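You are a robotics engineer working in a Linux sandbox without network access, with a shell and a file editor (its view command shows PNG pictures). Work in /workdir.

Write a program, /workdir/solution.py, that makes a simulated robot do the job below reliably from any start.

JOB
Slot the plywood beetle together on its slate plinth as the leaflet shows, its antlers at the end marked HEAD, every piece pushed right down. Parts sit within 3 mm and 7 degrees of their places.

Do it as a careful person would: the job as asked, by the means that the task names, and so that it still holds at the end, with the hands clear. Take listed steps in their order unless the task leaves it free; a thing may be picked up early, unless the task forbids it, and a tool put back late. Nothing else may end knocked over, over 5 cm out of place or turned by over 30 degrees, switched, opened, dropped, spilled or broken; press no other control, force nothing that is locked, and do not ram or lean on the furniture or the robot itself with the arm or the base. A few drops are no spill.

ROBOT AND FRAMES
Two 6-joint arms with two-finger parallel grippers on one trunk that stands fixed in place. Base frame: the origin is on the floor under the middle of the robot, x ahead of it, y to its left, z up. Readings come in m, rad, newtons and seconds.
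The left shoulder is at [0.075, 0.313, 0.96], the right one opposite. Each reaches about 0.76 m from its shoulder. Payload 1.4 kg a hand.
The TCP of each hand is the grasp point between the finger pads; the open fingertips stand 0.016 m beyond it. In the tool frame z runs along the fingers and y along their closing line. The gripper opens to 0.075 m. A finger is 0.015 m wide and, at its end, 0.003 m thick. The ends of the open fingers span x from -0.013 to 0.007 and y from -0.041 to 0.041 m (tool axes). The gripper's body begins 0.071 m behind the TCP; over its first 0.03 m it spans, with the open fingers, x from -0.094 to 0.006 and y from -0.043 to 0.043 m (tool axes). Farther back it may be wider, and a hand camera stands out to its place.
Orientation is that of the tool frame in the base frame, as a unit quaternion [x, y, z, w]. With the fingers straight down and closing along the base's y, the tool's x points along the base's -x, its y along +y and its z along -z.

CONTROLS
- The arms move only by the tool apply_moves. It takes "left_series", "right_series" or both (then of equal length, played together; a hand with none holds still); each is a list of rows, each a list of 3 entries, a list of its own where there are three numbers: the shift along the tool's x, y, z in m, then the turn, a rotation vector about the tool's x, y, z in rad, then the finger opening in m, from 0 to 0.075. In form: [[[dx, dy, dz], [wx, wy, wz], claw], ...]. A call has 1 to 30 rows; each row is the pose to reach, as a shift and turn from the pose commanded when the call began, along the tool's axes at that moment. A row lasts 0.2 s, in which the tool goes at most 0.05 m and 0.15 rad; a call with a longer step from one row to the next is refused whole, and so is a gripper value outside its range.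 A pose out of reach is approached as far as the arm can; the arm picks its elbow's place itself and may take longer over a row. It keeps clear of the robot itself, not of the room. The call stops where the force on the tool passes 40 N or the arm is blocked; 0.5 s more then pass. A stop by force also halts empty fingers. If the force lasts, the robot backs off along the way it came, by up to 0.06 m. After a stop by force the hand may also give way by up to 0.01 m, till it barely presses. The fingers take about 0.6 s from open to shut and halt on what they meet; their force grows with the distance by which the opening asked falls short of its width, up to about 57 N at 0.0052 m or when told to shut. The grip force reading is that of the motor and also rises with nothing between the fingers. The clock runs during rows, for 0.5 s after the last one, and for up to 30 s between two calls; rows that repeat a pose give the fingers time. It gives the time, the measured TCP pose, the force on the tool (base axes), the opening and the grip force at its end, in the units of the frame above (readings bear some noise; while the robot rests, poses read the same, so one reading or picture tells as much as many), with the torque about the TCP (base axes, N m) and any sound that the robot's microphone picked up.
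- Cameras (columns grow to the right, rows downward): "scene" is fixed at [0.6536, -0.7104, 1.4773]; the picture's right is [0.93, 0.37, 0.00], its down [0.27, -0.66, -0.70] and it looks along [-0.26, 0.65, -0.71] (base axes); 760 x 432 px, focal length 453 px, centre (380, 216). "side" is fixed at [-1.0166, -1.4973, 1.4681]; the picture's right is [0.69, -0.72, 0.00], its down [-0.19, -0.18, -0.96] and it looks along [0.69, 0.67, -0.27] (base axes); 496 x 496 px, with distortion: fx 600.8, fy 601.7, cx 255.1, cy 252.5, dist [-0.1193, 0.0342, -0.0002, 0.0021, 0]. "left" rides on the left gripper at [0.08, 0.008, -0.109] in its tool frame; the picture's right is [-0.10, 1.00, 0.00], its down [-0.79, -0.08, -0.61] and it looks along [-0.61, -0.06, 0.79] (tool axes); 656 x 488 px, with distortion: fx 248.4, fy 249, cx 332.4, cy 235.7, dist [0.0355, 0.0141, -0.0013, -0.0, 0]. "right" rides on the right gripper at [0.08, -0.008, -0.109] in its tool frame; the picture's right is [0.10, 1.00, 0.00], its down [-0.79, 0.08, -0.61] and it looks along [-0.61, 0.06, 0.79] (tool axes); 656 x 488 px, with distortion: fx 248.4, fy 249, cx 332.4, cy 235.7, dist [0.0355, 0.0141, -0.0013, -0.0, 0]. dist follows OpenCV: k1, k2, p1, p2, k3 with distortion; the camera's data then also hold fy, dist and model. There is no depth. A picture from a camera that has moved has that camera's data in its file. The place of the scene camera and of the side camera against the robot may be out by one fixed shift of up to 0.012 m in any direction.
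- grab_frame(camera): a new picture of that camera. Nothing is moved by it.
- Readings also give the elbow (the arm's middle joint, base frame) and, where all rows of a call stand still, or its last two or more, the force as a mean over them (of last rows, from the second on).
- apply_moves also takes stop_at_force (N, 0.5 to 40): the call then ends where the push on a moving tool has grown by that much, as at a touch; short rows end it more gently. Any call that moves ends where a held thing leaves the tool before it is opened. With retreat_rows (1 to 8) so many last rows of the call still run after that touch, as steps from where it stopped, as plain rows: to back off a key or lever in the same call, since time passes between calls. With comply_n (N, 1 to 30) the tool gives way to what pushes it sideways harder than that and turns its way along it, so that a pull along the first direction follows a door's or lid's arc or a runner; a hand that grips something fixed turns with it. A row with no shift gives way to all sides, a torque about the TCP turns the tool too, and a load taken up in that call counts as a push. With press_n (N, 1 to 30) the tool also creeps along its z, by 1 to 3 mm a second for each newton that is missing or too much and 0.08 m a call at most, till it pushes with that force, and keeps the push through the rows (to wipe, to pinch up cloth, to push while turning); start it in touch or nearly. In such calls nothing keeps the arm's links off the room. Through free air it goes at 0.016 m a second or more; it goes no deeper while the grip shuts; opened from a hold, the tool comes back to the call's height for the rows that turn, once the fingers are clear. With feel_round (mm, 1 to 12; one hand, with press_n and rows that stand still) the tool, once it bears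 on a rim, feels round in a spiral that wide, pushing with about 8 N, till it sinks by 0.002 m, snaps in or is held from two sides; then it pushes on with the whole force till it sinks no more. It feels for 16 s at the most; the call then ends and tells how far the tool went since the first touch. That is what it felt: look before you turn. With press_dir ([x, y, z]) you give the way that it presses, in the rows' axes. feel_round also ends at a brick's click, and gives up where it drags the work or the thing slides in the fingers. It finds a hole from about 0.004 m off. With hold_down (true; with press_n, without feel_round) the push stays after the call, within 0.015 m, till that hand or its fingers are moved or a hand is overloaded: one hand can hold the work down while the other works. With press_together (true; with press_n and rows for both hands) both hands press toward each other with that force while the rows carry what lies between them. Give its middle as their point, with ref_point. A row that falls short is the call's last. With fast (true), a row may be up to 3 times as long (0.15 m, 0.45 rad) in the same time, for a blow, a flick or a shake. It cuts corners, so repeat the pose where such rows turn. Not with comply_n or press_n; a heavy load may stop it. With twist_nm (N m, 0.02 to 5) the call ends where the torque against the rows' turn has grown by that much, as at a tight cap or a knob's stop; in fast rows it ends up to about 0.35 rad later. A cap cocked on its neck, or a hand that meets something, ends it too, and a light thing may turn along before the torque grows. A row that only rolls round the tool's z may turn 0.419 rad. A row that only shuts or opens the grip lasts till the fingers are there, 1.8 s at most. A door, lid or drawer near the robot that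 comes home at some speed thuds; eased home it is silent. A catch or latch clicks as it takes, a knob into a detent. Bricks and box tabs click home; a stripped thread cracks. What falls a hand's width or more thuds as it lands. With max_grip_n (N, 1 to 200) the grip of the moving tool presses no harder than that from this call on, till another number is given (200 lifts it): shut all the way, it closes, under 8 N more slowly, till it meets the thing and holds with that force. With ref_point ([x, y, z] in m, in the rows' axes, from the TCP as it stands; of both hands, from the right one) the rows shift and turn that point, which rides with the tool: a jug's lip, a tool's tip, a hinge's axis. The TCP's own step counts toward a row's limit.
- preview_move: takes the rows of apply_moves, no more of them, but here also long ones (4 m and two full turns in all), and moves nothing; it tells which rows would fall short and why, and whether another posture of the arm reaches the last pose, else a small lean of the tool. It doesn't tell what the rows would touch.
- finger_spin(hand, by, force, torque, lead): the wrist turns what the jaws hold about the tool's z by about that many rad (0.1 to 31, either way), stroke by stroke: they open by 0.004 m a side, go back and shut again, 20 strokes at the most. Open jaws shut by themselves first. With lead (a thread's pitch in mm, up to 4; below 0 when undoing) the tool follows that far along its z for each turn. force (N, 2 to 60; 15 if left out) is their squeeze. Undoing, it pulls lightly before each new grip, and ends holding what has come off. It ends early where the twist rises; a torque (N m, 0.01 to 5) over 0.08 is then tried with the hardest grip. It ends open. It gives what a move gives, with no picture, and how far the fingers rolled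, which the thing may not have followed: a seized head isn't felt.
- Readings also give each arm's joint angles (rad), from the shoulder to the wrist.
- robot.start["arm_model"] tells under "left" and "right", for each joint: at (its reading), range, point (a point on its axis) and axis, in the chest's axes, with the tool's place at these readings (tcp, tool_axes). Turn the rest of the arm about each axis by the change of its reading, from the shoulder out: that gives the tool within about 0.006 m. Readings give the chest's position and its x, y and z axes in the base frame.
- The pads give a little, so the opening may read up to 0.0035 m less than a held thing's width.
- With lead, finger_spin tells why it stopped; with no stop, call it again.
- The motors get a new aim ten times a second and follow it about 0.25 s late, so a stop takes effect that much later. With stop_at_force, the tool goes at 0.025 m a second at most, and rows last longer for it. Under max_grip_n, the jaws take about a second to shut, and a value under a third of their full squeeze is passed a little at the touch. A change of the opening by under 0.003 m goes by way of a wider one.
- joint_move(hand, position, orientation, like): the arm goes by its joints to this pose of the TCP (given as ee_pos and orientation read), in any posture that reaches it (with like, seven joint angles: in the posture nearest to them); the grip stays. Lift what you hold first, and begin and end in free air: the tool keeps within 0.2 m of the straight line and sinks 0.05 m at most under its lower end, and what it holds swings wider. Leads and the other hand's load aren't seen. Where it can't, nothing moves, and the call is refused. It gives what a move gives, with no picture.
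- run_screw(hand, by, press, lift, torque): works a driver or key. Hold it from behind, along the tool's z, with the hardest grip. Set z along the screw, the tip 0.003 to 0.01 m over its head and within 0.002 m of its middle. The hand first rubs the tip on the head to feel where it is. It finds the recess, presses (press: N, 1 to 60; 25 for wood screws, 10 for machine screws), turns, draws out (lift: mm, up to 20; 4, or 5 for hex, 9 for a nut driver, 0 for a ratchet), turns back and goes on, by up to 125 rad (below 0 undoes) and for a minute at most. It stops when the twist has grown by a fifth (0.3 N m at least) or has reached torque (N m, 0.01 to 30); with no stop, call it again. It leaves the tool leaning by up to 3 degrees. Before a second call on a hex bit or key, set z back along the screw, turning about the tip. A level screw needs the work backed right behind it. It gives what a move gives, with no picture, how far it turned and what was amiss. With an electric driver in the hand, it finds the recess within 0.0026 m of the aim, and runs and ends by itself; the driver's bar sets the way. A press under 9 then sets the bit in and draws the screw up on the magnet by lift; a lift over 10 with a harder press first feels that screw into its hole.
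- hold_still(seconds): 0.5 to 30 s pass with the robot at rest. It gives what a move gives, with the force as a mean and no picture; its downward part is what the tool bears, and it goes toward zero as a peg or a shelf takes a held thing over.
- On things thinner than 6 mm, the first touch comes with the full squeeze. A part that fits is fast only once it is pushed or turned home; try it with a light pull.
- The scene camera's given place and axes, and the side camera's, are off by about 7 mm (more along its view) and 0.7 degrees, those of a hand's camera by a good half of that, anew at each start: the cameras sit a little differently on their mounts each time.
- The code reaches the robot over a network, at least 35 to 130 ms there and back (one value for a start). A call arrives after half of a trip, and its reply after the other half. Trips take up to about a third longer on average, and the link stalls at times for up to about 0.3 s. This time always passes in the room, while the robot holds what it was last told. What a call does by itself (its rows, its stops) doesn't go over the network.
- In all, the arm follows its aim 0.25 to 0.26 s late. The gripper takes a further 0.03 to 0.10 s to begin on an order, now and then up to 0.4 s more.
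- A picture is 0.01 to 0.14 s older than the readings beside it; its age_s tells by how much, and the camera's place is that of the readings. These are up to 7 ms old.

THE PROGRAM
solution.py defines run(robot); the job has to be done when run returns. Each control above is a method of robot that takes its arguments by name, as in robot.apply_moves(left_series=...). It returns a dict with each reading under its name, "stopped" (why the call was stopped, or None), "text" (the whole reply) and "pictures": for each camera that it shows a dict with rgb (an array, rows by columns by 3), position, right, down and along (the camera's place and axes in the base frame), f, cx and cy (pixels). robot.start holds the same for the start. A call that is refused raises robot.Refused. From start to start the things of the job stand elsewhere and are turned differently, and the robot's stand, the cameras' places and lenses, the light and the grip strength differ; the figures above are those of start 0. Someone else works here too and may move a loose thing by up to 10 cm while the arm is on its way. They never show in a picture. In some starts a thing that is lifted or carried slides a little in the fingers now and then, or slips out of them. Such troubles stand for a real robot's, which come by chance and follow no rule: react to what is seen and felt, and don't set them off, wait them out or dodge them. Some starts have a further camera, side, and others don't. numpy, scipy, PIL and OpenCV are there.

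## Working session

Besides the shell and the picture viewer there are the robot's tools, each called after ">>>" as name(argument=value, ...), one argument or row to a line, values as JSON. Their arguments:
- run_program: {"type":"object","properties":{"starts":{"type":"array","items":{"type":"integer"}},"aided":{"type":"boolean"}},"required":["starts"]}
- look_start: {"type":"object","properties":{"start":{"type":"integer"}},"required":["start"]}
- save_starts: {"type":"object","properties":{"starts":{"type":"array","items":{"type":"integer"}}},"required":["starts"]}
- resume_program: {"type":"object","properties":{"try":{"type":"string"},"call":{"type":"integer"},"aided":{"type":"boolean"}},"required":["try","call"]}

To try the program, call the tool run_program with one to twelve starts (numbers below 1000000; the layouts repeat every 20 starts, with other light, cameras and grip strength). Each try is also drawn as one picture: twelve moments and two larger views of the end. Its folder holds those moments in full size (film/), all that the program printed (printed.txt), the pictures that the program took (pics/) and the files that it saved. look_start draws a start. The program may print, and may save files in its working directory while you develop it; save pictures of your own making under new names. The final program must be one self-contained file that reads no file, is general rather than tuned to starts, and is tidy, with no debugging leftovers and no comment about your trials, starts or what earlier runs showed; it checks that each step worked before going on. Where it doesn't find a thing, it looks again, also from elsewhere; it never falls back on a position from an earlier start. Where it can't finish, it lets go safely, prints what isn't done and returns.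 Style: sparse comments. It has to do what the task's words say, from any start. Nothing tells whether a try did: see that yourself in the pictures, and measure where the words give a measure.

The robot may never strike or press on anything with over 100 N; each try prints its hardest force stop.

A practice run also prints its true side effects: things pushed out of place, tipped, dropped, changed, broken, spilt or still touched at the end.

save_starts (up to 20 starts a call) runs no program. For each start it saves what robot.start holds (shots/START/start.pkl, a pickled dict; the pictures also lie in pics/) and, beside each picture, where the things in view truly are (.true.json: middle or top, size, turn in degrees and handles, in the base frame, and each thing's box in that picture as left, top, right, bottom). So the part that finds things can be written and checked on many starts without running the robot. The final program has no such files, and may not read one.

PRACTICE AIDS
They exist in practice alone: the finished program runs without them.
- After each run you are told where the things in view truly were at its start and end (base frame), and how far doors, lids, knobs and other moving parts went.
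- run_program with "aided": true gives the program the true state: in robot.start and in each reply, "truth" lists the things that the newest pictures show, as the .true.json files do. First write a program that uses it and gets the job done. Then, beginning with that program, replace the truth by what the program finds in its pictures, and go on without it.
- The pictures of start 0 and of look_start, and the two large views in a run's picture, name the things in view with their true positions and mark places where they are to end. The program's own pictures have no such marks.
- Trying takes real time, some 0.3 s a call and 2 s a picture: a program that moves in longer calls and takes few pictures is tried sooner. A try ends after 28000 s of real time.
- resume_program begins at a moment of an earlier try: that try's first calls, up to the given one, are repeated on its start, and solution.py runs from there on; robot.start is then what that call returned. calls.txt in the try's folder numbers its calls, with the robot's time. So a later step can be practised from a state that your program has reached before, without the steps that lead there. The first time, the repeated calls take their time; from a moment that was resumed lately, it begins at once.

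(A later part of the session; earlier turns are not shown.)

>>> run_program(
  starts=[400,401,407,412,416,417,419,403,409,414],
  aided=true,
)

```text
start 400: the program ran to its end; ended at 1427 s after 673 calls; force stops 0; side effects: none; picture: runs/034_start400/film.png
truly, at the start (base frame, m): slate plinth middle [0.522, 0.025, 0.746], turned -163.0 degrees; leg arch middle [0.435, -0.225, 0.774], turned -90.0 degrees; leg arch middle [0.505, -0.225, 0.774], turned -90.0 degrees; leg arch middle [0.575, -0.225, 0.774], turned -90.0 degrees; beetle spine middle [0.65, -0.28, 0.778], turned -90.0 degrees; antlers middle [0.655, 0.37, 0.78], turned -90.0 degrees; head piece middle [0.46, 0.37, 0.765], turned -90.0 degrees; neck shield middle [0.59, 0.37, 0.768], turned -90.0 degrees; middle rib middle [0.435, 0.25, 0.769], turned -90.0 degrees; large rib middle [0.545, 0.25, 0.774], turned -90.0 degrees; large rib middle [0.6, 0.25, 0.774], turned -90.0 degrees; large rib middle [0.655, 0.25, 0.774], turned -90.0 degrees; middle rib middle [0.49, 0.25, 0.769], turned -90.0 degrees; tail rib middle [0.525, 0.37, 0.765], turned -90.0 degrees; wing case middle [0.505, -0.36, 0.769], turned -90.0 degrees; wing case middle [0.575, -0.36, 0.769], turned -90.0 degrees
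truly, at the end (base frame, m): slate plinth middle [0.483, 0.025, 0.746], turned -163.0 degrees; leg arch middle [0.497, 0.029, 0.77], turned -73.0 degrees; leg arch middle [0.551, 0.046, 0.77], turned -73.0 degrees; leg arch middle [0.417, 0.004, 0.77], turned 107.0 degrees; beetle spine middle [0.484, 0.025, 0.803], turned -163.0 degrees; antlers middle [0.591, 0.058, 0.828], turned -72.0 degrees; head piece middle [0.564, 0.05, 0.812], turned 107.0 degrees; neck shield middle [0.537, 0.041, 0.816], turned 107.0 degrees; middle rib middle [0.51, 0.033, 0.817], turned -73.0 degrees; large rib middle [0.483, 0.025, 0.821], turned 107.0 degrees; large rib middle [0.457, 0.017, 0.821], turned -73.0 degrees; large rib middle [0.43, 0.008, 0.821], turned -73.0 degrees; middle rib middle [0.404, 0.0, 0.817], turned -73.0 degrees; tail rib middle [0.377, -0.008, 0.812], turned -73.0 degrees; wing case middle [0.449, 0.042, 0.836], turned 17.0 degrees; wing case middle [0.464, -0.009, 0.836], turned -163.0 degrees
Stopped: the name plate cannot be taken from where it is. Not done: name plate.

start 401: the program ran to its end; ended at 1326 s after 642 calls; force stops 0; side effects: none; picture: runs/034_start401/film.png
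truly, at the start (base frame, m): slate plinth middle [0.534, -0.021, 0.746], turned 101.0 degrees; leg arch middle [0.435, -0.275, 0.774], turned -90.0 degrees; leg arch middle [0.505, -0.275, 0.774], turned -90.0 degrees; leg arch middle [0.575, -0.275, 0.774], turned -90.0 degrees; beetle spine middle [0.65, -0.33, 0.778], turned -90.0 degrees; antlers middle [0.655, 0.32, 0.78], turned -90.0 degrees; head piece middle [0.46, 0.32, 0.765], turned -90.0 degrees; neck shield middle [0.59, 0.32, 0.768], turned -90.0 degrees; middle rib middle [0.435, 0.2, 0.769], turned -90.0 degrees; large rib middle [0.545, 0.2, 0.774], turned -90.0 degrees; large rib middle [0.6, 0.2, 0.774], turned -90.0 degrees; large rib middle [0.655, 0.2, 0.774], turned -90.0 degrees; middle rib middle [0.49, 0.2, 0.769], turned -90.0 degrees; tail rib middle [0.525, 0.32, 0.765], turned -90.0 degrees; wing case middle [0.505, -0.41, 0.769], turned -90.0 degrees; wing case middle [0.575, -0.41, 0.769], turned -90.0 degrees
truly, at the end (base frame, m): slate plinth middle [0.498, -0.021, 0.746], turned 101.0 degrees; leg arch middle [0.5, -0.035, 0.77], turned 11.0 degrees; leg arch middle [0.51, -0.09, 0.77], turned 11.0 degrees; leg arch middle [0.484, 0.047, 0.77], turned -169.0 degrees; beetle spine middle [0.497, -0.022, 0.803], turned 101.0 degrees; antlers middle [0.518, -0.132, 0.828], turned -169.0 degrees; head piece middle [0.513, -0.104, 0.812], turned -169.0 degrees; neck shield middle [0.508, -0.077, 0.816], turned -169.0 degrees; middle rib middle [0.502, -0.049, 0.817], turned 11.0 degrees; large rib middle [0.497, -0.022, 0.821], turned 10.0 degrees; large rib middle [0.492, 0.006, 0.821], turned 10.0 degrees; large rib middle [0.487, 0.033, 0.821], turned -170.0 degrees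; middle rib middle [0.482, 0.061, 0.817], turned 11.0 degrees; tail rib middle [0.477, 0.088, 0.813], turned 11.0 degrees; wing case middle [0.519, 0.011, 0.836], turned 100.0 degrees; wing case middle [0.465, 0.001, 0.836], turned 100.0 degrees
The beetle is built, with every piece right down.

start 407: the program ran to its end; ended at 1246 s after 596 calls; force stops 0; side effects: none; picture: runs/034_start407/film.png
truly, at the start (base frame, m): slate plinth middle [0.469, 0.128, 0.746], turned 171.0 degrees; leg arch middle [0.385, -0.175, 0.774], turned -90.0 degrees; leg arch middle [0.455, -0.175, 0.774], turned -90.0 degrees; leg arch middle [0.525, -0.175, 0.774], turned -90.0 degrees; beetle spine middle [0.6, -0.23, 0.778], turned -90.0 degrees; antlers middle [0.605, 0.42, 0.78], turned -90.0 degrees; head piece middle [0.41, 0.42, 0.765], turned -90.0 degrees; neck shield middle [0.54, 0.42, 0.768], turned -90.0 degrees; middle rib middle [0.385, 0.3, 0.769], turned -90.0 degrees; large rib middle [0.495, 0.3, 0.774], turned -90.0 degrees; large rib middle [0.55, 0.3, 0.774], turned -90.0 degrees; large rib middle [0.605, 0.3, 0.774], turned -90.0 degrees; middle rib middle [0.44, 0.3, 0.769], turned -90.0 degrees; tail rib middle [0.475, 0.42, 0.765], turned -90.0 degrees; wing case middle [0.455, -0.31, 0.769], turned -90.0 degrees; wing case middle [0.525, -0.31, 0.769], turned -90.0 degrees
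truly, at the end (base frame, m): slate plinth middle [0.437, 0.13, 0.746], turned 170.0 degrees; leg arch middle [0.451, 0.134, 0.78], turned 77.0 degrees; leg arch middle [0.505, 0.119, 0.776], turned -103.0 degrees; leg arch middle [0.368, 0.142, 0.77], turned -100.0 degrees; beetle spine middle [0.437, 0.137, 0.814], turned 167.0 degrees; antlers middle [0.585, 0.105, 0.751], turned 86.0 degrees; head piece middle [0.41, 0.42, 0.765], turned -90.0 degrees; neck shield middle [0.491, 0.124, 0.826], turned 76.0 degrees; middle rib middle [0.464, 0.13, 0.827], turned 76.0 degrees; large rib middle [0.437, 0.137, 0.832], turned 76.0 degrees; large rib middle [0.41, 0.143, 0.832], turned 76.0 degrees; large rib middle [0.383, 0.15, 0.832], turned -103.0 degrees; middle rib middle [0.356, 0.156, 0.827], turned 76.0 degrees; tail rib middle [0.328, 0.163, 0.823], turned 77.0 degrees; wing case middle [0.455, -0.31, 0.769], turned -90.0 degrees; wing case middle [0.523, -0.31, 0.769], turned -90.0 degrees
Stopped: the antlers does not stay down. Not done: antlers, head piece, wing case, wing case, name plate.

start 412: the program ran to its end; ended at 1280 s after 407 calls; force stops 0; side effects: none; picture: runs/034_start412/film.png
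truly, at the start (base frame, m): slate plinth middle [0.548, 0.075, 0.746], turned -99.0 degrees; leg arch middle [0.435, -0.175, 0.774], turned -90.0 degrees; leg arch middle [0.505, -0.175, 0.774], turned -90.0 degrees; leg arch middle [0.575, -0.175, 0.774], turned -90.0 degrees; beetle spine middle [0.65, -0.23, 0.778], turned -90.0 degrees; antlers middle [0.655, 0.42, 0.78], turned -90.0 degrees; head piece middle [0.46, 0.42, 0.765], turned -90.0 degrees; neck shield middle [0.59, 0.42, 0.768], turned -90.0 degrees; middle rib middle [0.435, 0.3, 0.769], turned -90.0 degrees; large rib middle [0.545, 0.3, 0.774], turned -90.0 degrees; large rib middle [0.6, 0.3, 0.774], turned -90.0 degrees; large rib middle [0.655, 0.3, 0.774], turned -90.0 degrees; middle rib middle [0.49, 0.3, 0.769], turned -90.0 degrees; tail rib middle [0.525, 0.42, 0.765], turned -90.0 degrees; wing case middle [0.505, -0.31, 0.769], turned -90.0 degrees; wing case middle [0.575, -0.31, 0.769], turned -90.0 degrees
truly, at the end (base frame, m): slate plinth middle [0.51, 0.075, 0.746], turned -99.0 degrees; leg arch middle [0.512, 0.089, 0.77], turned -9.0 degrees; leg arch middle [0.521, 0.144, 0.77], turned -9.0 degrees; leg arch middle [0.531, -0.179, 0.756], turned -93.0 degrees; beetle spine middle [0.65, -0.23, 0.778], turned -90.0 degrees; antlers middle [0.655, 0.42, 0.78], turned -90.0 degrees; head piece middle [0.46, 0.42, 0.765], turned -90.0 degrees; neck shield middle [0.59, 0.42, 0.768], turned -90.0 degrees; middle rib middle [0.435, 0.3, 0.769], turned -90.0 degrees; large rib middle [0.545, 0.3, 0.774], turned -90.0 degrees; large rib middle [0.6, 0.3, 0.774], turned -90.0 degrees; large rib middle [0.655, 0.3, 0.774], turned -90.0 degrees; middle rib middle [0.49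, 0.3, 0.769], turned -90.0 degrees; tail rib middle [0.525, 0.42, 0.765], turned -90.0 degrees; wing case middle [0.505, -0.31, 0.769], turned -90.0 degrees; wing case middle [0.575, -0.31, 0.769], turned -90.0 degrees
Stopped: the leg arch is not to be found. Not done: leg arch, spine, large rib, large rib, large rib, middle rib, middle rib, neck shield, tail rib, antlers, head piece, wing case, wing case, name plate.

start 416: the program ran to its end; ended at 2105 s after 828 calls; force stops 0; side effects: none; picture: runs/034_start416/film.png
truly, at the start (base frame, m): slate plinth middle [0.478, -0.094, 0.746], turned -178.0 degrees; leg arch middle [0.385, -0.275, 0.774], turned -90.0 degrees; leg arch middle [0.455, -0.275, 0.774], turned -90.0 degrees; leg arch middle [0.525, -0.275, 0.774], turned -90.0 degrees; beetle spine middle [0.6, -0.33, 0.778], turned -90.0 degrees; antlers middle [0.605, 0.32, 0.78], turned -90.0 degrees; head piece middle [0.41, 0.32, 0.765], turned -90.0 degrees; neck shield middle [0.54, 0.32, 0.768], turned -90.0 degrees; middle rib middle [0.385, 0.2, 0.769], turned -90.0 degrees; large rib middle [0.495, 0.2, 0.774], turned -90.0 degrees; large rib middle [0.55, 0.2, 0.774], turned -90.0 degrees; large rib middle [0.605, 0.2, 0.774], turned -90.0 degrees; middle rib middle [0.44, 0.2, 0.769], turned -90.0 degrees; tail rib middle [0.475, 0.32, 0.765], turned -90.0 degrees; wing case middle [0.455, -0.41, 0.769], turned -90.0 degrees; wing case middle [0.525, -0.41, 0.769], turned -90.0 degrees
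truly, at the end (base frame, m): slate plinth middle [0.438, -0.095, 0.746], turned -179.0 degrees; leg arch middle [0.508, -0.094, 0.77], turned -89.0 degrees; leg arch middle [0.452, -0.095, 0.77], turned -89.0 degrees; leg arch middle [0.368, -0.097, 0.77], turned 91.0 degrees; beetle spine middle [0.439, -0.096, 0.803], turned -179.0 degrees; antlers middle [0.55, -0.093, 0.828], turned -89.0 degrees; head piece middle [0.522, -0.094, 0.812], turned 91.0 degrees; neck shield middle [0.495, -0.095, 0.816], turned 91.0 degrees; middle rib middle [0.467, -0.095, 0.817], turned -89.0 degrees; large rib middle [0.438, -0.096, 0.821], turned -89.0 degrees; large rib middle [0.41, -0.096, 0.821], turned -89.0 degrees; large rib middle [0.382, -0.097, 0.821], turned -89.0 degrees; middle rib middle [0.355, -0.098, 0.817], turned -89.0 degrees; tail rib middle [0.327, -0.098, 0.812], turned 91.0 degrees; wing case middle [0.41, -0.069, 0.836], turned 2.0 degrees; wing case middle [0.411, -0.123, 0.836], turned 2.0 degrees
The beetle is built, with every piece right down.

start 417: the program ran to its end; ended at 1342 s after 631 calls; force stops 0; side effects: none; picture: runs/034_start417/film.png
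truly, at the start (base frame, m): slate plinth middle [0.467, 0.003, 0.746], turned -177.0 degrees; leg arch middle [0.385, -0.275, 0.774], turned -90.0 degrees; leg arch middle [0.455, -0.275, 0.774], turned -90.0 degrees; leg arch middle [0.525, -0.275, 0.774], turned -90.0 degrees; beetle spine middle [0.6, -0.33, 0.778], turned -90.0 degrees; antlers middle [0.605, 0.32, 0.78], turned -90.0 degrees; head piece middle [0.41, 0.32, 0.765], turned -90.0 degrees; neck shield middle [0.54, 0.32, 0.768], turned -90.0 degrees; middle rib middle [0.385, 0.2, 0.769], turned -90.0 degrees; large rib middle [0.495, 0.2, 0.774], turned -90.0 degrees; large rib middle [0.55, 0.2, 0.774], turned -90.0 degrees; large rib middle [0.605, 0.2, 0.774], turned -90.0 degrees; middle rib middle [0.44, 0.2, 0.769], turned -90.0 degrees; tail rib middle [0.475, 0.32, 0.765], turned -90.0 degrees; wing case middle [0.455, -0.41, 0.769], turned -90.0 degrees; wing case middle [0.525, -0.41, 0.769], turned -90.0 degrees
truly, at the end (base frame, m): slate plinth middle [0.432, 0.002, 0.746], turned -177.0 degrees; leg arch middle [0.446, 0.003, 0.77], turned 93.0 degrees; leg arch middle [0.502, 0.005, 0.77], turned -87.0 degrees; leg arch middle [0.362, -0.002, 0.77], turned 93.0 degrees; beetle spine middle [0.432, 0.002, 0.803], turned -177.0 degrees; antlers middle [0.544, 0.007, 0.828], turned 93.0 degrees; head piece middle [0.516, 0.006, 0.812], turned 97.0 degrees; neck shield middle [0.488, 0.005, 0.816], turned 93.0 degrees; middle rib middle [0.46, 0.003, 0.817], turned -87.0 degrees; large rib middle [0.432, 0.002, 0.821], turned 93.0 degrees; large rib middle [0.404, 0.001, 0.821], turned -87.0 degrees; large rib middle [0.376, -0.001, 0.821], turned 93.0 degrees; middle rib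 middle [0.348, -0.002, 0.817], turned 93.0 degrees; tail rib middle [0.32, -0.004, 0.812], turned 93.0 degrees; wing case middle [0.403, 0.028, 0.836], turned 2.0 degrees; wing case middle [0.406, -0.027, 0.836], turned 3.0 degrees
The beetle is built, with every piece right down.

start 419: the program ran to its end; ended at 809 s after 389 calls; force stops 0; side effects: none; picture: runs/034_start419/film.png
truly, at the start (base frame, m): slate plinth middle [0.522, 0.07, 0.746], turned -165.0 degrees; leg arch middle [0.435, -0.225, 0.774], turned -90.0 degrees; leg arch middle [0.505, -0.225, 0.774], turned -90.0 degrees; leg arch middle [0.575, -0.225, 0.774], turned -90.0 degrees; beetle spine middle [0.65, -0.28, 0.778], turned -90.0 degrees; antlers middle [0.655, 0.37, 0.78], turned -90.0 degrees; head piece middle [0.46, 0.37, 0.765], turned -90.0 degrees; neck shield middle [0.59, 0.37, 0.768], turned -90.0 degrees; middle rib middle [0.435, 0.25, 0.769], turned -90.0 degrees; large rib middle [0.545, 0.25, 0.774], turned -90.0 degrees; large rib middle [0.6, 0.25, 0.774], turned -90.0 degrees; large rib middle [0.655, 0.25, 0.774], turned -90.0 degrees; middle rib middle [0.49, 0.25, 0.769], turned -90.0 degrees; tail rib middle [0.525, 0.37, 0.765], turned -90.0 degrees; wing case middle [0.505, -0.36, 0.769], turned -90.0 degrees; wing case middle [0.575, -0.36, 0.769], turned -90.0 degrees
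truly, at the end (base frame, m): slate plinth middle [0.485, 0.069, 0.746], turned -166.0 degrees; leg arch middle [0.499, 0.073, 0.77], turned -76.0 degrees; leg arch middle [0.553, 0.087, 0.77], turned -76.0 degrees; leg arch middle [0.417, 0.053, 0.77], turned 104.0 degrees; beetle spine middle [0.485, 0.07, 0.803], turned -166.0 degrees; antlers middle [0.656, 0.37, 0.78], turned -90.0 degrees; head piece middle [0.46, 0.37, 0.765], turned -90.0 degrees; neck shield middle [0.539, 0.084, 0.816], turned 104.0 degrees; middle rib middle [0.512, 0.077, 0.817], turned -76.0 degrees; large rib middle [0.485, 0.07, 0.821], turned 105.0 degrees; large rib middle [0.458, 0.063, 0.821], turned 104.0 degrees; large rib middle [0.431, 0.057, 0.821], turned -75.0 degrees; middle rib middle [0.404, 0.05, 0.817], turned 104.0 degrees; tail rib middle [0.64, 0.318, 0.749], turned 129.0 degrees; wing case middle [0.505, -0.36, 0.769], turned -90.0 degrees; wing case middle [0.575, -0.36, 0.769], turned -90.0 degrees
Stopped: the tail rib cannot be taken from where it is. Not done: tail rib, antlers, head piece, wing case, wing case, name plate.

start 403: the program ran to its end; ended at 569 s after 265 calls; force stops 0; side effects: none; picture: runs/034_start403/film.png
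truly, at the start (base frame, m): slate plinth middle [0.405, 0.01, 0.746], turned -100.0 degrees; leg arch middle [0.285, -0.225, 0.774], turned -90.0 degrees; leg arch middle [0.355, -0.225, 0.774], turned -90.0 degrees; leg arch middle [0.425, -0.225, 0.774], turned -90.0 degrees; beetle spine middle [0.5, -0.28, 0.778], turned -90.0 degrees; antlers middle [0.505, 0.37, 0.78], turned -90.0 degrees; head piece middle [0.31, 0.37, 0.765], turned -90.0 degrees; neck shield middle [0.44, 0.37, 0.768], turned -90.0 degrees; middle rib middle [0.285, 0.25, 0.769], turned -90.0 degrees; large rib middle [0.395, 0.25, 0.774], turned -90.0 degrees; large rib middle [0.45, 0.25, 0.774], turned -90.0 degrees; large rib middle [0.505, 0.25, 0.774], turned -90.0 degrees; middle rib middle [0.34, 0.25, 0.769], turned -90.0 degrees; tail rib middle [0.375, 0.37, 0.765], turned -90.0 degrees; wing case middle [0.355, -0.36, 0.769], turned -90.0 degrees; wing case middle [0.425, -0.36, 0.769], turned -90.0 degrees
truly, at the end (base frame, m): slate plinth middle [0.405, 0.01, 0.746], turned -100.0 degrees; leg arch middle [0.408, 0.024, 0.77], turned 170.0 degrees; leg arch middle [0.393, -0.059, 0.77], turned 170.0 degrees; leg arch middle [0.418, 0.079, 0.77], turned -10.0 degrees; beetle spine middle [0.405, 0.01, 0.803], turned -100.0 degrees; antlers middle [0.505, 0.37, 0.78], turned -90.0 degrees; head piece middle [0.31, 0.37, 0.765], turned -90.0 degrees; neck shield middle [0.44, 0.37, 0.768], turned -90.0 degrees; middle rib middle [0.301, 0.25, 0.758], turned -92.0 degrees; large rib middle [0.405, 0.01, 0.821], turned -10.0 degrees; large rib middle [0.401, -0.017, 0.821], turned 170.0 degrees; large rib middle [0.396, -0.045, 0.821], turned -11.0 degrees; middle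 rib middle [0.41, 0.038, 0.817], turned 169.0 degrees; tail rib middle [0.375, 0.37, 0.765], turned -90.0 degrees; wing case middle [0.355, -0.36, 0.769], turned -90.0 degrees; wing case middle [0.425, -0.36, 0.769], turned -90.0 degrees
Stopped: the middle rib cannot be taken from where it is. Not done: middle rib, neck shield, tail rib, antlers, head piece, wing case, wing case, name plate.

start 409: the program ran to its end; ended at 1120 s after 554 calls; force stops 0; side effects: none; picture: runs/034_start409/film.png
truly, at the start (base frame, m): slate plinth middle [0.49, 0.071, 0.746], turned -114.0 degrees; leg arch middle [0.385, -0.175, 0.774], turned -90.0 degrees; leg arch middle [0.455, -0.175, 0.774], turned -90.0 degrees; leg arch middle [0.525, -0.175, 0.774], turned -90.0 degrees; beetle spine middle [0.6, -0.23, 0.778], turned -90.0 degrees; antlers middle [0.605, 0.42, 0.78], turned -90.0 degrees; head piece middle [0.41, 0.42, 0.765], turned -90.0 degrees; neck shield middle [0.54, 0.42, 0.768], turned -90.0 degrees; middle rib middle [0.385, 0.3, 0.769], turned -90.0 degrees; large rib middle [0.495, 0.3, 0.774], turned -90.0 degrees; large rib middle [0.55, 0.3, 0.774], turned -90.0 degrees; large rib middle [0.605, 0.3, 0.774], turned -90.0 degrees; middle rib middle [0.44, 0.3, 0.769], turned -90.0 degrees; tail rib middle [0.475, 0.42, 0.765], turned -90.0 degrees; wing case middle [0.455, -0.31, 0.769], turned -90.0 degrees; wing case middle [0.525, -0.31, 0.769], turned -90.0 degrees
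truly, at the end (base frame, m): slate plinth middle [0.491, 0.071, 0.746], turned -114.0 degrees; leg arch middle [0.496, 0.084, 0.77], turned -24.0 degrees; leg arch middle [0.519, 0.135, 0.77], turned -24.0 degrees; leg arch middle [0.462, 0.007, 0.77], turned 156.0 degrees; beetle spine middle [0.491, 0.071, 0.803], turned -114.0 degrees; antlers middle [0.536, 0.173, 0.828], turned 158.0 degrees; head piece middle [0.524, 0.148, 0.812], turned 156.0 degrees; neck shield middle [0.513, 0.122, 0.816], turned 156.0 degrees; middle rib middle [0.502, 0.097, 0.817], turned 156.0 degrees; large rib middle [0.491, 0.071, 0.821], turned 156.0 degrees; large rib middle [0.479, 0.046, 0.821], turned 156.0 degrees; large rib middle [0.468, 0.02, 0.821], turned 156.0 degrees; middle rib middle [0.457, -0.006, 0.817], turned 156.0 degrees; tail rib middle [0.445, -0.032, 0.812], turned 156.0 degrees; wing case middle [0.455, 0.057, 0.836], turned 66.0 degrees; wing case middle [0.504, 0.035, 0.836], turned 66.0 degrees
The beetle is built, with every piece right down.

start 414: the program ran to its end; ended at 1331 s after 499 calls; force stops 0; side effects: none; picture: runs/034_start414/film.png
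truly, at the start (base frame, m): slate plinth middle [0.392, 0.005, 0.746], turned -93.0 degrees; leg arch middle [0.285, -0.225, 0.774], turned -90.0 degrees; leg arch middle [0.355, -0.225, 0.774], turned -90.0 degrees; leg arch middle [0.425, -0.225, 0.774], turned -90.0 degrees; beetle spine middle [0.5, -0.28, 0.778], turned -90.0 degrees; antlers middle [0.505, 0.37, 0.78], turned -90.0 degrees; head piece middle [0.31, 0.37, 0.765], turned -90.0 degrees; neck shield middle [0.44, 0.37, 0.768], turned -90.0 degrees; middle rib middle [0.285, 0.25, 0.769], turned -90.0 degrees; large rib middle [0.395, 0.25, 0.774], turned -90.0 degrees; large rib middle [0.45, 0.25, 0.774], turned -90.0 degrees; large rib middle [0.505, 0.25, 0.774], turned -90.0 degrees; middle rib middle [0.34, 0.25, 0.769], turned -90.0 degrees; tail rib middle [0.375, 0.37, 0.765], turned -90.0 degrees; wing case middle [0.355, -0.36, 0.769], turned -90.0 degrees; wing case middle [0.425, -0.36, 0.769], turned -90.0 degrees
truly, at the end (base frame, m): slate plinth middle [0.392, 0.006, 0.746], turned -93.0 degrees; leg arch middle [0.394, 0.019, 0.77], turned 177.0 degrees; leg arch middle [0.397, 0.075, 0.77], turned 177.0 degrees; leg arch middle [0.389, -0.064, 0.77], turned 177.0 degrees; beetle spine middle [0.393, 0.005, 0.803], turned -93.0 degrees; antlers middle [0.505, 0.37, 0.78], turned -90.0 degrees; head piece middle [0.31, 0.37, 0.765], turned -90.0 degrees; neck shield middle [0.396, 0.061, 0.816], turned -3.0 degrees; middle rib middle [0.394, 0.034, 0.817], turned 177.0 degrees; large rib middle [0.393, 0.005, 0.821], turned 177.0 degrees; large rib middle [0.391, -0.022, 0.821], turned -3.0 degrees; large rib middle [0.39, -0.051, 0.821], turned -3.0 degrees; middle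 rib middle [0.388, -0.078, 0.817], turned -3.0 degrees; tail rib middle [0.375, 0.37, 0.765], turned -90.0 degrees; wing case middle [0.355, -0.36, 0.769], turned -90.0 degrees; wing case middle [0.425, -0.36, 0.769], turned -90.0 degrees
Stopped: the tail rib cannot be taken from where it is. Not done: tail rib, antlers, head piece, wing case, wing case, name plate.
```

```bash
cd /workdir; for d in runs/034_start*; do echo "== $d"; grep -E 'INJECT|FOUND|END|best hold|hand over|towed|!!| hold ' $d/log.txt | cut -c1-150; done
```

```text
== runs/034_start400
 201 towed [0. 0.]
 212 !! apply_moves 50 stopped in row 3 (left hand): the arm was blocked; the commanded pose is now the measured one
 215 !! apply_moves 51 stopped in row 4 (left hand): the arm was blocked; the commanded pose is now the measured one
 218 !! apply_moves 52 stopped in row 4 (left hand): the arm was blocked; the commanded pose is now the measured one
 222 !! apply_moves 53 stopped in row 6 (left hand): the arm was blocked; the commanded pose is now the measured one
 225 !! apply_moves 54 stopped in row 6 (left hand): the arm was blocked; the commanded pose is now the measured one
 229 !! apply_moves 55 stopped in row 6 (left hand): the arm was blocked; the commanded pose is now the measured one
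 232 !! apply_moves 56 stopped in row 6 (left hand): the arm was blocked; the commanded pose is now the measured one
 236 !! apply_moves 57 stopped in row 6 (left hand): the arm was blocked; the commanded pose is now the measured one
 239 !! apply_moves 58 stopped in row 6 (left hand): the arm was blocked; the commanded pose is now the measured one
 243 !! apply_moves 59 stopped in row 6 (left hand): the arm was blocked; the commanded pose is now the measured one
 246 !! apply_moves 60 stopped in row 6 (left hand): the arm was blocked; the commanded pose is now the measured one
 249 !! apply_moves 61 stopped in row 6 (left hand): the arm was blocked; the commanded pose is now the measured one
 253 !! apply_moves 62 stopped in row 6 (left hand): the arm was blocked; the commanded pose is now the measured one
 256 !! apply_moves 63 stopped in row 6 (left hand): the arm was blocked; the commanded pose is now the measured one
 259 !! apply_moves 64 stopped in row 6 (left hand): the arm was blocked; the commanded pose is now the measured one
 264 !! apply_moves 65 stopped in row 6 (left hand): the arm was blocked; the commanded pose is now the measured one
 268 !! apply_moves 66 stopped in row 6 (left hand): the arm was blocked; the commanded pose is now the measured one
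 272 !! apply_moves 67 stopped in row 6 (left hand): the arm was blocked; the commanded pose is now the measured one
 276 !! apply_moves 68 stopped in row 6 (left hand): the arm was blocked; the commanded pose is now the measured one
 281 !! apply_moves 69 stopped in row 6 (left hand): the arm was blocked; the commanded pose is now the measured one
 286 !! apply_moves 70 stopped in row 6 (left hand): the arm was blocked; the commanded pose is now the measured one
 296 towed [37.7  0.7]
 358 !! out of reach
 694 INJECT large rib row 15 call 224
 701 !! slipped large rib
 764 FOUND large rib fallen call 240 [401.5 127.7 751.2] tilt 8 up 0.05
 767 best hold large rib fallen True
 767 hold left 55 67 [   -7.7    -8.     27.7 -1570.6    25.7    25.7] [ 0.  0. 30.]
 811 hand over 2.4 True [   22.6     0.     24.2    -0.  -2827.4    -0. ] [  383.4    49.    929.   -278.8 -1096.4  2773. ]
1235 INJECT neck shield row 3 call 413
1321 INJECT tail rib row 1 call 444
1324 !! slipped tail rib
1386 FOUND tail rib fallen call 462 [506.6 366.5 758.8] tilt 27 up -0.46
1391 best hold tail rib fallen True
1391 hold left 51 63 [   -0.     -8.     11.1 -1349.9  -957.6  -957.6] [ 0.  0. 30.]
1426 hand over 1.7 True [  10.5    0.    37.     0.  2932.2    0. ] [ 322.7   92.1  910.  -538.5 -922.6 2592.9]
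1731 INJECT wing case row 2 call 595
1917 INJECT name plate row 5 call 652
1920 !! slipped name plate
1967 FOUND name plate fallen call 671 [440.4  71.8 754.5] tilt 1 up 0.00
1968 best hold name plate fallen False
1968 END Stopped: the name plate cannot be taken from where it is. Not done: name plate.
== runs/034_start401
 221 towed [0. 0.]
 241 !! apply_moves 55 stopped in row 3 (right hand): the arm was blocked; the commanded pose is now the measured one
 244 !! apply_moves 56 stopped in row 6 (right hand): the arm was blocked; the commanded pose is now the measured one
 249 !! apply_moves 57 stopped in row 6 (right hand): the arm was blocked; the commanded pose is now the measured one
 252 !! apply_moves 58 stopped in row 6 (right hand): the arm was blocked; the commanded pose is now the measured one
 255 !! apply_moves 59 stopped in row 6 (right hand): the arm was blocked; the commanded pose is now the measured one
 259 !! apply_moves 60 stopped in row 6 (right hand): the arm was blocked; the commanded pose is now the measured one
 262 !! apply_moves 61 stopped in row 6 (right hand): the arm was blocked; the commanded pose is now the measured one
 265 !! apply_moves 62 stopped in row 6 (right hand): the arm was blocked; the commanded pose is now the measured one
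 277 towed [28.3  1.6]
 284 !! apply_moves 71 stopped in row 3 (right hand): the arm was blocked; the commanded pose is now the measured one
 290 !! apply_moves 74 stopped in row 3 (right hand): the arm was blocked; the commanded pose is now the measured one
 292 !! apply_moves 75 stopped in row 3 (right hand): the arm was blocked; the commanded pose is now the measured one
 300 !! apply_moves 78 stopped in row 3 (right hand): the arm was blocked; the commanded pose is now the measured one
 303 !! apply_moves 79 stopped in row 4 (right hand): the arm was blocked; the commanded pose is now the measured one
 307 !! apply_moves 80 stopped in row 4 (right hand): the arm was blocked; the commanded pose is now the measured one
 310 !! apply_moves 81 stopped in row 6 (right hand): the arm was blocked; the commanded pose is now the measured one
 315 !! apply_moves 82 stopped in row 6 (right hand): the arm was blocked; the commanded pose is now the measured one
 327 towed [27.1  1.6]
 341 !! apply_moves 94 stopped in row 3 (right hand): the arm was blocked; the commanded pose is now the measured one
 344 !! apply_moves 95 stopped in row 4 (right hand): the arm was blocked; the commanded pose is now the measured one
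 347 !! apply_moves 96 stopped in row 4 (right hand): the arm was blocked; the commanded pose is now the measured one
 351 !! apply_moves 97 stopped in row 6 (right hand): the arm was blocked; the commanded pose is now the measured one
 355 !! apply_moves 98 stopped in row 6 (right hand): the arm was blocked; the commanded pose is now the measured one
 358 !! apply_moves 99 stopped in row 6 (right hand): the arm was blocked; the commanded pose is now the measured one
 361 !! apply_moves 100 stopped in row 6 (right hand): the arm was blocked; the commanded pose is now the measured one
 367 !! apply_moves 101 stopped in row 6 (right hand): the arm was blocked; the commanded pose is now the measured one
 376 towed [35.5  1.8]
1264 INJECT head piece row 23 call 452
1271 !! apply_moves 452 heard: thud
1273 !! slipped head piece
1352 FOUND head piece fallen call 473 [497.4 267.3 756.6] tilt 18 up -0.19
1354 best hold head piece fallen True
1354 hold left 47 59 [    0.9    11.     13.4   365.   1544.6 -1776.6] [ 0.  0. 30.]
1391 hand over 6.2 True [   22.7     0.     28.5  2870.      0.  -1277.8] [  454.     18.2   927.9   938.7 -1253.1  -803.5]
1677 INJECT name plate row 22 call 583
1683 !! apply_moves 583 heard: thud
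1684 !! slipped name plate
1736 FOUND name plate loose call 601 [ 416.6 -133.3  761.4] tilt 90 up 1.00
1893 END The beetle is built, with every piece right down.
== runs/034_start403
 696 INJECT middle rib row 9 call 222
 700 !! apply_moves 222 heard: thud
 701 !! slipped middle rib
 764 FOUND middle rib fallen call 237 [317.8 242.  759.1] tilt 21 up 0.37
 766 best hold middle rib fallen False
 847 best hold middle rib fallen False
 847 END Stopped: the middle rib cannot be taken from where it is. Not done: middle rib, neck shield, tail rib, antlers, head piece, wing case, wing c
== runs/034_start407
 136 INJECT leg arch row 8 call 30
 140 !! apply_moves 30 heard: thud
 142 !! slipped leg arch
 191 FOUND leg arch fallen call 47 [382.6 -57.9 756.2] tilt 9 up 0.00
 193 best hold leg arch fallen True
 193 hold right 20 32 [   -8.8    -8.     40.    -50.  -2198.4 -2198.4] [ 0.  0. 30.]
 225 hand over 3.1 True [ -40.1    0.    56.1 3137.3   -0.   164.4] [ 448.3  -35.6  915.5 -799.9 -474.8  306.5]
 332 towed [-0.  0.]
 345 !! apply_moves 98 stopped in row 3 (left hand): the arm was blocked; the commanded pose is now the measured one
 348 !! apply_moves 99 stopped in row 4 (left hand): the arm was blocked; the commanded pose is now the measured one
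 355 !! apply_moves 102 stopped in row 3 (left hand): the arm was blocked; the commanded pose is now the measured one
 358 !! apply_moves 103 stopped in row 4 (left hand): the arm was blocked; the commanded pose is now the measured one
 360 !! apply_moves 104 stopped in row 4 (left hand): the arm was blocked; the commanded pose is now the measured one
 363 !! apply_moves 105 stopped in row 6 (left hand): the arm was blocked; the commanded pose is now the measured one
 367 !! apply_moves 106 stopped in row 6 (left hand): the arm was blocked; the commanded pose is now the measured one
 370 !! apply_moves 107 stopped in row 6 (left hand): the arm was blocked; the commanded pose is now the measured one
 375 !! apply_moves 108 stopped in row 6 (left hand): the arm was blocked; the commanded pose is now the measured one
 387 towed [32.1 -1.1]
 588 INJECT spine row 9 call 198
 593 !! slipped spine
 620 FOUND spine fallen call 208 [ 533.7 -210.9  768.6] tilt 41 up 0.65
 621 best hold spine fallen True
 621 hold right 6 30 [  10.     0.    54.  3141.6   -0.     0. ] [ 0.  0. 30.]
 985 INJECT large rib row 15 call 332
 990 !! apply_moves 332 heard: thud
 991 !! slipped large rib
1048 FOUND large rib fallen call 347 [495.7 255.3 762.5] tilt 16 up -0.25
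1050 best hold large rib fallen True
1050 hold left 54 66 [ -17.7   -7.    24.7   68.5 1861.5 1956.1] [ 0.  0. 30.]
1087 hand over 1.4 True [  31.     0.    37.2 3102.9    0.  -491.5] [  336.2   -59.5   979.2    -5.4   984.3 -2361.9]
1741 !! hold_still 582 heard: thud
1795 END Stopped: the antlers does not stay down. Not done: antlers, head piece, wing case, wing case, name plate.
== runs/034_start409
 472 INJECT spine row 0 call 144
 476 !! slipped spine
 497 FOUND spine fallen call 153 [ 568.  -241.3  760.4] tilt 0 up -0.00
 499 best hold spine fallen True
 499 hold right 62 74 [   -5.     12.     31.      5.3 -2219.1  2219.1] [ 0.  0. 30.]
 530 hand over 2.7 True [ -41.1    0.    45.5 3102.9   -0.   491.5] [  464.5   -41.7   946.4  1753.8  -620.  -1773.3]
1541 END The beetle is built, with every piece right down.
== runs/034_start412
 213 towed [ 0. -0.]
 219 !! apply_moves 50 stopped in row 3 (left hand): the arm was blocked; the commanded pose is now the measured one
 221 !! apply_moves 51 stopped in row 4 (left hand): the arm was blocked; the commanded pose is now the measured one
 224 !! apply_moves 52 stopped in row 4 (left hand): the arm was blocked; the commanded pose is now the measured one
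 226 !! apply_moves 53 stopped in row 4 (left hand): the arm was blocked; the commanded pose is now the measured one
 228 !! apply_moves 54 stopped in row 6 (left hand): the arm was blocked; the commanded pose is now the measured one
 232 !! apply_moves 55 stopped in row 6 (left hand): the arm was blocked; the commanded pose is now the measured one
 236 !! apply_moves 56 stopped in row 6 (left hand): the arm was blocked; the commanded pose is now the measured one
 240 !! apply_moves 57 stopped in row 6 (left hand): the arm was blocked; the commanded pose is now the measured one
 243 !! apply_moves 58 stopped in row 6 (left hand): the arm was blocked; the commanded pose is now the measured one
 246 !! apply_moves 59 stopped in row 6 (left hand): the arm was blocked; the commanded pose is now the measured one
 250 !! apply_moves 60 stopped in row 6 (left hand): the arm was blocked; the commanded pose is now the measured one
 254 !! apply_moves 61 stopped in row 6 (left hand): the arm was blocked; the commanded pose is now the measured one
 258 !! apply_moves 62 stopped in row 6 (left hand): the arm was blocked; the commanded pose is now the measured one
 260 !! apply_moves 63 stopped in row 6 (left hand): the arm was blocked; the commanded pose is now the measured one
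 263 !! apply_moves 64 stopped in row 6 (left hand): the arm was blocked; the commanded pose is now the measured one
 267 !! apply_moves 65 stopped in row 6 (left hand): the arm was blocked; the commanded pose is now the measured one
 270 !! apply_moves 66 stopped in row 6 (left hand): the arm was blocked; the commanded pose is now the measured one
 272 !! apply_moves 67 stopped in row 6 (left hand): the arm was blocked; the commanded pose is now the measured one
 275 !! apply_moves 68 stopped in row 6 (left hand): the arm was blocked; the commanded pose is now the measured one
 279 !! apply_moves 69 stopped in row 6 (left hand): the arm was blocked; the commanded pose is now the measured one
 283 !! apply_moves 70 stopped in row 6 (left hand): the arm was blocked; the commanded pose is now the measured one
 286 !! apply_moves 71 stopped in row 6 (left hand): the arm was blocked; the commanded pose is now the measured one
 294 towed [38.2 -0.2]
 415 INJECT leg arch row 2 call 127
 419 !! slipped leg arch
1572 END Stopped: the leg arch is not to be found. Not done: leg arch, spine, large rib, large rib, large rib, middle rib, middle rib, neck shield, ta
== runs/034_start414
 875 INJECT tail rib row 3 call 295
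 877 !! slipped tail rib
 944 FOUND tail rib fallen call 315 [320.4  -9.4 753.2] tilt 62 up -0.83
 949 best hold tail rib fallen True
 949 hold right 6 30 [-6.  0.  8.  0. -0. -0.] [ 0.  0. 30.]
1225 FOUND tail rib fallen call 373 [323.1 -12.3 754.5] tilt 61 up -0.78
1226 best hold tail rib fallen True
1226 hold right 6 30 [  -7.5    0.     7.7  653.2    0.  3072.9] [ 0.  0. 30.]
1715 FOUND tail rib fallen call 497 [329.7 -32.8 768.4] tilt 74 up -0.87
1718 best hold tail rib fallen False
1718 END Stopped: the tail rib cannot be taken from where it is. Not done: tail rib, antlers, head piece, wing case, wing case, name plate.
== runs/034_start416
 162 INJECT leg arch row 17 call 30
 171 !! apply_moves 30 heard: thud
 172 !! slipped leg arch
 622 FOUND leg arch loose call 145 [ 456.4 -263.6  784.4] tilt 84 up 1.00
 749 best hold leg arch loose True
 749 hold right 6 30 [   6.     0.    47.  3141.6   -0.     0. ] [-35.4  35.4  12. ]
 957 towed [0. 0.]
 993 towed [40.6  2.2]
1592 FOUND leg arch fallen call 368 [ 336.7 -198.   752.4] tilt 18 up 0.23
1594 best hold leg arch fallen True
1594 hold left 20 32 [   -8.8    -8.     40.    -50.  -2198.4 -2198.4] [ 0.  0. 30.]
1632 hand over 3.3 True [ -42.7    0.    56.4 3124.4   -0.   328.4] [  437.     50.8   935.5 -1659.6  -198.1  2212.3]
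2373 INJECT antlers row 19 call 668
2380 !! held up [-11.5  -7.1 -29.5  -7.    0.   -5.7]
2800 END The beetle is built, with every piece right down.
== runs/034_start417
 226 towed [-0.  0.]
 238 !! apply_moves 53 stopped in row 3 (right hand): the arm was blocked; the commanded pose is now the measured one
 240 !! apply_moves 54 stopped in row 3 (right hand): the arm was blocked; the commanded pose is now the measured one
 249 !! apply_moves 57 stopped in row 3 (right hand): the arm was blocked; the commanded pose is now the measured one
 253 !! apply_moves 58 stopped in row 4 (right hand): the arm was blocked; the commanded pose is now the measured one
 261 !! apply_moves 61 stopped in row 3 (right hand): the arm was blocked; the commanded pose is now the measured one
 265 !! apply_moves 62 stopped in row 4 (right hand): the arm was blocked; the commanded pose is now the measured one
 270 !! apply_moves 64 stopped in row 3 (right hand): the arm was blocked; the commanded pose is now the measured one
 287 !! apply_moves 72 stopped in row 3 (right hand): the arm was blocked; the commanded pose is now the measured one
 300 towed [36.7 -0.2]
 657 INJECT large rib row 7 call 218
 662 !! slipped large rib
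 759 FOUND large rib fallen call 241 [399.  128.3 749. ] tilt 9 up -0.15
 765 best hold large rib fallen True
 765 hold left 55 61 [   10.8    12.     26.6   229.6 -2106.7  2106.7] [ 0.  0. 30.]
 809 hand over 1.3 True [ -34.     0.    34.7    0.  2932.2    0. ] [ 412.9  -73.1  939.7  680.8 -119.1  351.8]
 989 INJECT middle rib row 15 call 324
 994 !! slipped middle rib
1021 FOUND middle rib fallen call 335 [468.    7.2 830.8] tilt 9 up -0.16
1025 best hold middle rib fallen True
1025 hold left 46 52 [  13.6   11.    21.8 1525.  -159.1 -385.7] [ 0.  0. 30.]
1054 hand over 2.5 True [ -33.9    0.    22.1    0.  2722.7    0. ] [ 384.1  -36.4  931.8  762.3 -179.6  805.5]
1320 !! out of reach
1833 END The beetle is built, with every piece right down.
== runs/034_start419
 175 towed [-0. -0.]
 180 !! apply_moves 46 stopped in row 3 (left hand): the arm was blocked; the commanded pose is now the measured one
 184 !! apply_moves 47 stopped in row 4 (left hand): the arm was blocked; the commanded pose is now the measured one
 187 !! apply_moves 48 stopped in row 4 (left hand): the arm was blocked; the commanded pose is now the measured one
 189 !! apply_moves 49 stopped in row 4 (left hand): the arm was blocked; the commanded pose is now the measured one
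 192 !! apply_moves 50 stopped in row 4 (left hand): the arm was blocked; the commanded pose is now the measured one
 195 !! apply_moves 51 stopped in row 4 (left hand): the arm was blocked; the commanded pose is now the measured one
 198 !! apply_moves 52 stopped in row 6 (left hand): the arm was blocked; the commanded pose is now the measured one
 201 !! apply_moves 53 stopped in row 6 (left hand): the arm was blocked; the commanded pose is now the measured one
 204 !! apply_moves 54 stopped in row 6 (left hand): the arm was blocked; the commanded pose is now the measured one
 208 !! apply_moves 55 stopped in row 6 (left hand): the arm was blocked; the commanded pose is now the measured one
 212 !! apply_moves 56 stopped in row 6 (left hand): the arm was blocked; the commanded pose is now the measured one
 216 !! apply_moves 57 stopped in row 6 (left hand): the arm was blocked; the commanded pose is now the measured one
 219 !! apply_moves 58 stopped in row 6 (left hand): the arm was blocked; the commanded pose is now the measured one
 224 !! apply_moves 59 stopped in row 6 (left hand): the arm was blocked; the commanded pose is now the measured one
 226 !! apply_moves 60 stopped in row 6 (left hand): the arm was blocked; the commanded pose is now the measured one
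 230 !! apply_moves 61 stopped in row 6 (left hand): the arm was blocked; the commanded pose is now the measured one
 235 !! apply_moves 62 stopped in row 6 (left hand): the arm was blocked; the commanded pose is now the measured one
 238 !! apply_moves 63 stopped in row 6 (left hand): the arm was blocked; the commanded pose is now the measured one
 247 towed [36.9  3.5]
 463 INJECT spine row 17 call 151
 468 !! held up [-26.7  -0.5 -44.3  18.    1.4  -3.7]
 991 INJECT tail rib row 15 call 365
 995 !! apply_moves 365 heard: thud
 995 !! slipped tail rib
1076 FOUND tail rib fallen call 387 [625.2 331.3 751.7] tilt 1 up -0.01
1077 best hold tail rib fallen False
1077 END Stopped: the tail rib cannot be taken from where it is. Not done: tail rib, antlers, head piece, wing case, wing case, name plate.
```

```bash
cd /workdir; dev/lg 034_start407 190 | awk '/===== antlers/{f=1} f' | head -90
```

```text
1557 ===== antlers left True cost 2.8 lean 6 tilt -12 [-21.9   0.   41.5] 
1567 LOOK 93 l close_on 0.52/778
1569 grasp miss [-1.1 -0.5  0.4] [-0.8  0.2 -0.   0.   0.  -2.9]
1571 in [ 0.6 -0.8 -0.9] [-1.6 -1.1  1.3]
1573 width 0.0054 0.006
1602 watch 5.7 [ 0.9 -1.2  1.4  1.1 -0.2  1.6]
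1618 LOOK 94 r observe 0.55/1494 held 0.55/62 [ 0.   0.  -2.6 -0.7 -6.6 -0.1] plinth 0.20/81 true [10.8 -3.7 -0.5]
1623 refit plinth -10.0 0.10 [ 0.7 -0.   0.1 -0.2  1.  -0.6]
1623 LOOK 95 l observe 0.42/1172 held 0.41/45 [-0.7 -0.   0.6  0.2 -4.7  1.5] plinth 0.11/146 leg arch 0.18/117 neck shield 0.26/84 true [10.4 -3.3 -1.4]
1633 peck [ 0.8 -0.7 12.5  1.5  0.2 -3.8] [ 9.3 -2.2  0.4] [-0.4  0.1 -0.   0.   0.  -1.4]
1636 down [ 0.6 -1.6  4.3 -6.  -0.1 -1.7] [-1.8 -0.3  0.9]
1640 pressed [ 1.   3.1 -0.9  8.  -3.9 -8.2] [ 1.2 -0.3  6.8]
1645 LOOK 96 r settled 0.61/1494 held 0.57/44 [ 0.4 -0.   0.8 -0.5  5.9  2.2] plinth 0.31/81 true [10.7 -3.8 -3. ]
1645 seen [  3.1  -0.2  11.8 -17.5  10.3  -3. ]
1650 refit plinth -12.8 0.23 [-0.5 -0.2  0.   0.2 -0.2 -4.1]
1650 LOOK 97 l drive 0.50/1130 held 0.40/45 [-0.6 -0.   0.5 -1.2 -3.6  2.8] plinth 0.24/141 leg arch 0.24/140 true [11.4 -2.9 -3.1]
1661 peck [  2.1  -9.3  13.6 -35.2   3.    1.8] [ 1.8 -1.2  3.9] [-0.4  0.1 -0.   0.   0.  -1.4]
1665 LOOK 98 r enter 0.35/1530 held 0.55/46 [-1.4 -0.   0.6 -1.2 -4.2  2.7] spine 0.04/83 middle rib 0.07/42 middle rib 0.04/86 large rib 0.07/104 large rib 0.05/110 large rib 0.04/152 true 
1670 LOOK 99 l enter 0.13/1084 held 0.44/52 [-1.4 -0.   0.6 -1.2 -4.2  2.7] plinth 0.31/137 leg arch 0.11/77 leg arch 0.18/157 spine 0.07/127 middle rib 0.05/103 large rib 0.03/147 large rib
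1670 seen [  1.3  -8.4  12.8 -32.6   3.9   3. ]
1680 peck [-0.2  1.3 14.   6.6 -3.1  0.7] [ 8.  -2.9  0.8] [ 0.6  0.7 -0.   0.   0.  -0.7]
1683 down [ 0.1  0.4  4.1 -0.7 -3.5  1.1] [ 1.  -1.2  2. ]
1687 pressed [ 0.7  9.2 -5.4 30.8 -8.5 -5.7] [ 9.1 -3.1  6.9]
1694 LOOK 100 r settled 0.39/1498 held 0.57/37 [-0.1 -0.  -0.4 -1.4 10.   3.1] spine 0.07/73 middle rib 0.18/43 middle rib 0.05/82 large rib 0.10/95 large rib 0.09/116 large rib 0.07/142 tru
1694 seen [ 0.1  5.4 -2.5  6.1 10.  -1.7]
1701 refit antlers 3.9 0.48 [  0.2   0.    1.2  -0.5 -11.8   0.2]
1701 LOOK 101 l drive 0.21/1039 held 0.38/45 [-0.1 -0.  -0.4 -1.4 10.   3.1] plinth 0.31/133 leg arch 0.29/74 leg arch 0.21/123 spine 0.13/115 middle rib 0.24/109 large rib 0.06/134 large ri
1719 peck [ 0.2  0.8 11.7  5.5 -1.  -3.6] [ 7.1 -2.5  0.2] [-0.1  0.6 -0.   0.   0.  -0.7]
1723 down [ 1.4 -0.9  3.8 -4.5 -4.7 -6.1] [ 1.5 -1.7  1.1]
1726 pressed [-0.1  7.  -2.9 24.9 -4.5 -6.1] [ 8.8 -1.9  8.5]
1733 LOOK 102 r settled 0.40/1510 held 0.58/38 [-0.9 -0.  -0.4 -1.4  3.1  3.2] spine 0.05/79 middle rib 0.21/44 middle rib 0.07/84 large rib 0.12/101 large rib 0.12/112 large rib 0.08/152 tr
1733 seen [-2.   1.6  0.5  6.2 -3.5 -7.4]
1741 !! hold_still 582 heard: thud
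1744 refit antlers 44.2 0.13 [ -0.4  -0.4   4.  -13.2 -13.8   3.3]
1744 LOOK 103 r stays 0.44/1531 spine 0.07/73 middle rib 0.19/85 large rib 0.15/113 large rib 0.16/144 antlers 0.10/87
1744 seated? antlers [-0.6  0.6 -0.3  4.2 40.4  2.4] 0.10 87
1749 refit antlers -8.2 0.29 [ 0.9  0.5  9.   5.7 59.5 -8.6]
1749 LOOK 104 l stays 0.36/920 leg arch 0.26/86 spine 0.27/83 middle rib 0.14/46 large rib 0.12/82 antlers 0.13/46
1749 seated? antlers [ -0.5   0.9   0.9 -18.9  31.1 -34.9] 0.13 46
1750 watch 5.6 [ 0.8 -1.5  1.8  0.2  0.   0.5]
1763 refit antlers -23.8 0.07 [ -1.   -0.7  -3.8  41.  -41.9  13.5]
1763 LOOK 105 r stays 0.42/870 plinth 0.08/68 spine 0.25/53 large rib 0.22/60 antlers 0.04/71
1763 seated? antlers [ -0.5   0.8   0.9 -20.6  25.  -32.4] 0.04 71
1764 watch 3.7 [-0.  -1.5  1.9  0.2 -0.6 -0.8]
1780 refit antlers -6.4 0.10 [ -0.3  -0.2   6.6  10.7 -18.6  -1.5]
1780 LOOK 106 l stays 0.44/959 plinth 0.05/78 spine 0.26/47 antlers 0.10/106
1780 seated? antlers [ -0.4   0.9   0.8 -22.6  21.9 -31.1] 0.10 106
1780 not seated [ -0.4   0.9   0.8 -22.6  21.9 -31.1]
1794 refit plinth -13.8 0.09 [ -0.5  -0.3   0.3   1.4  -3.4 -14.4]
1795 refit antlers -3.6 0.10 [ 0.6 -0.6 10.  38.7 45.7 35.2]
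1795 LOOK 107 l close_on 0.36/1103 plinth 0.16/153 leg arch 0.26/83 spine 0.25/110 middle rib 0.13/51 large rib 0.17/124 antlers 0.07/66
1795 END Stopped: the antlers does not stay down. Not done: antlers, head piece, wing case, wing case, name plate.
```

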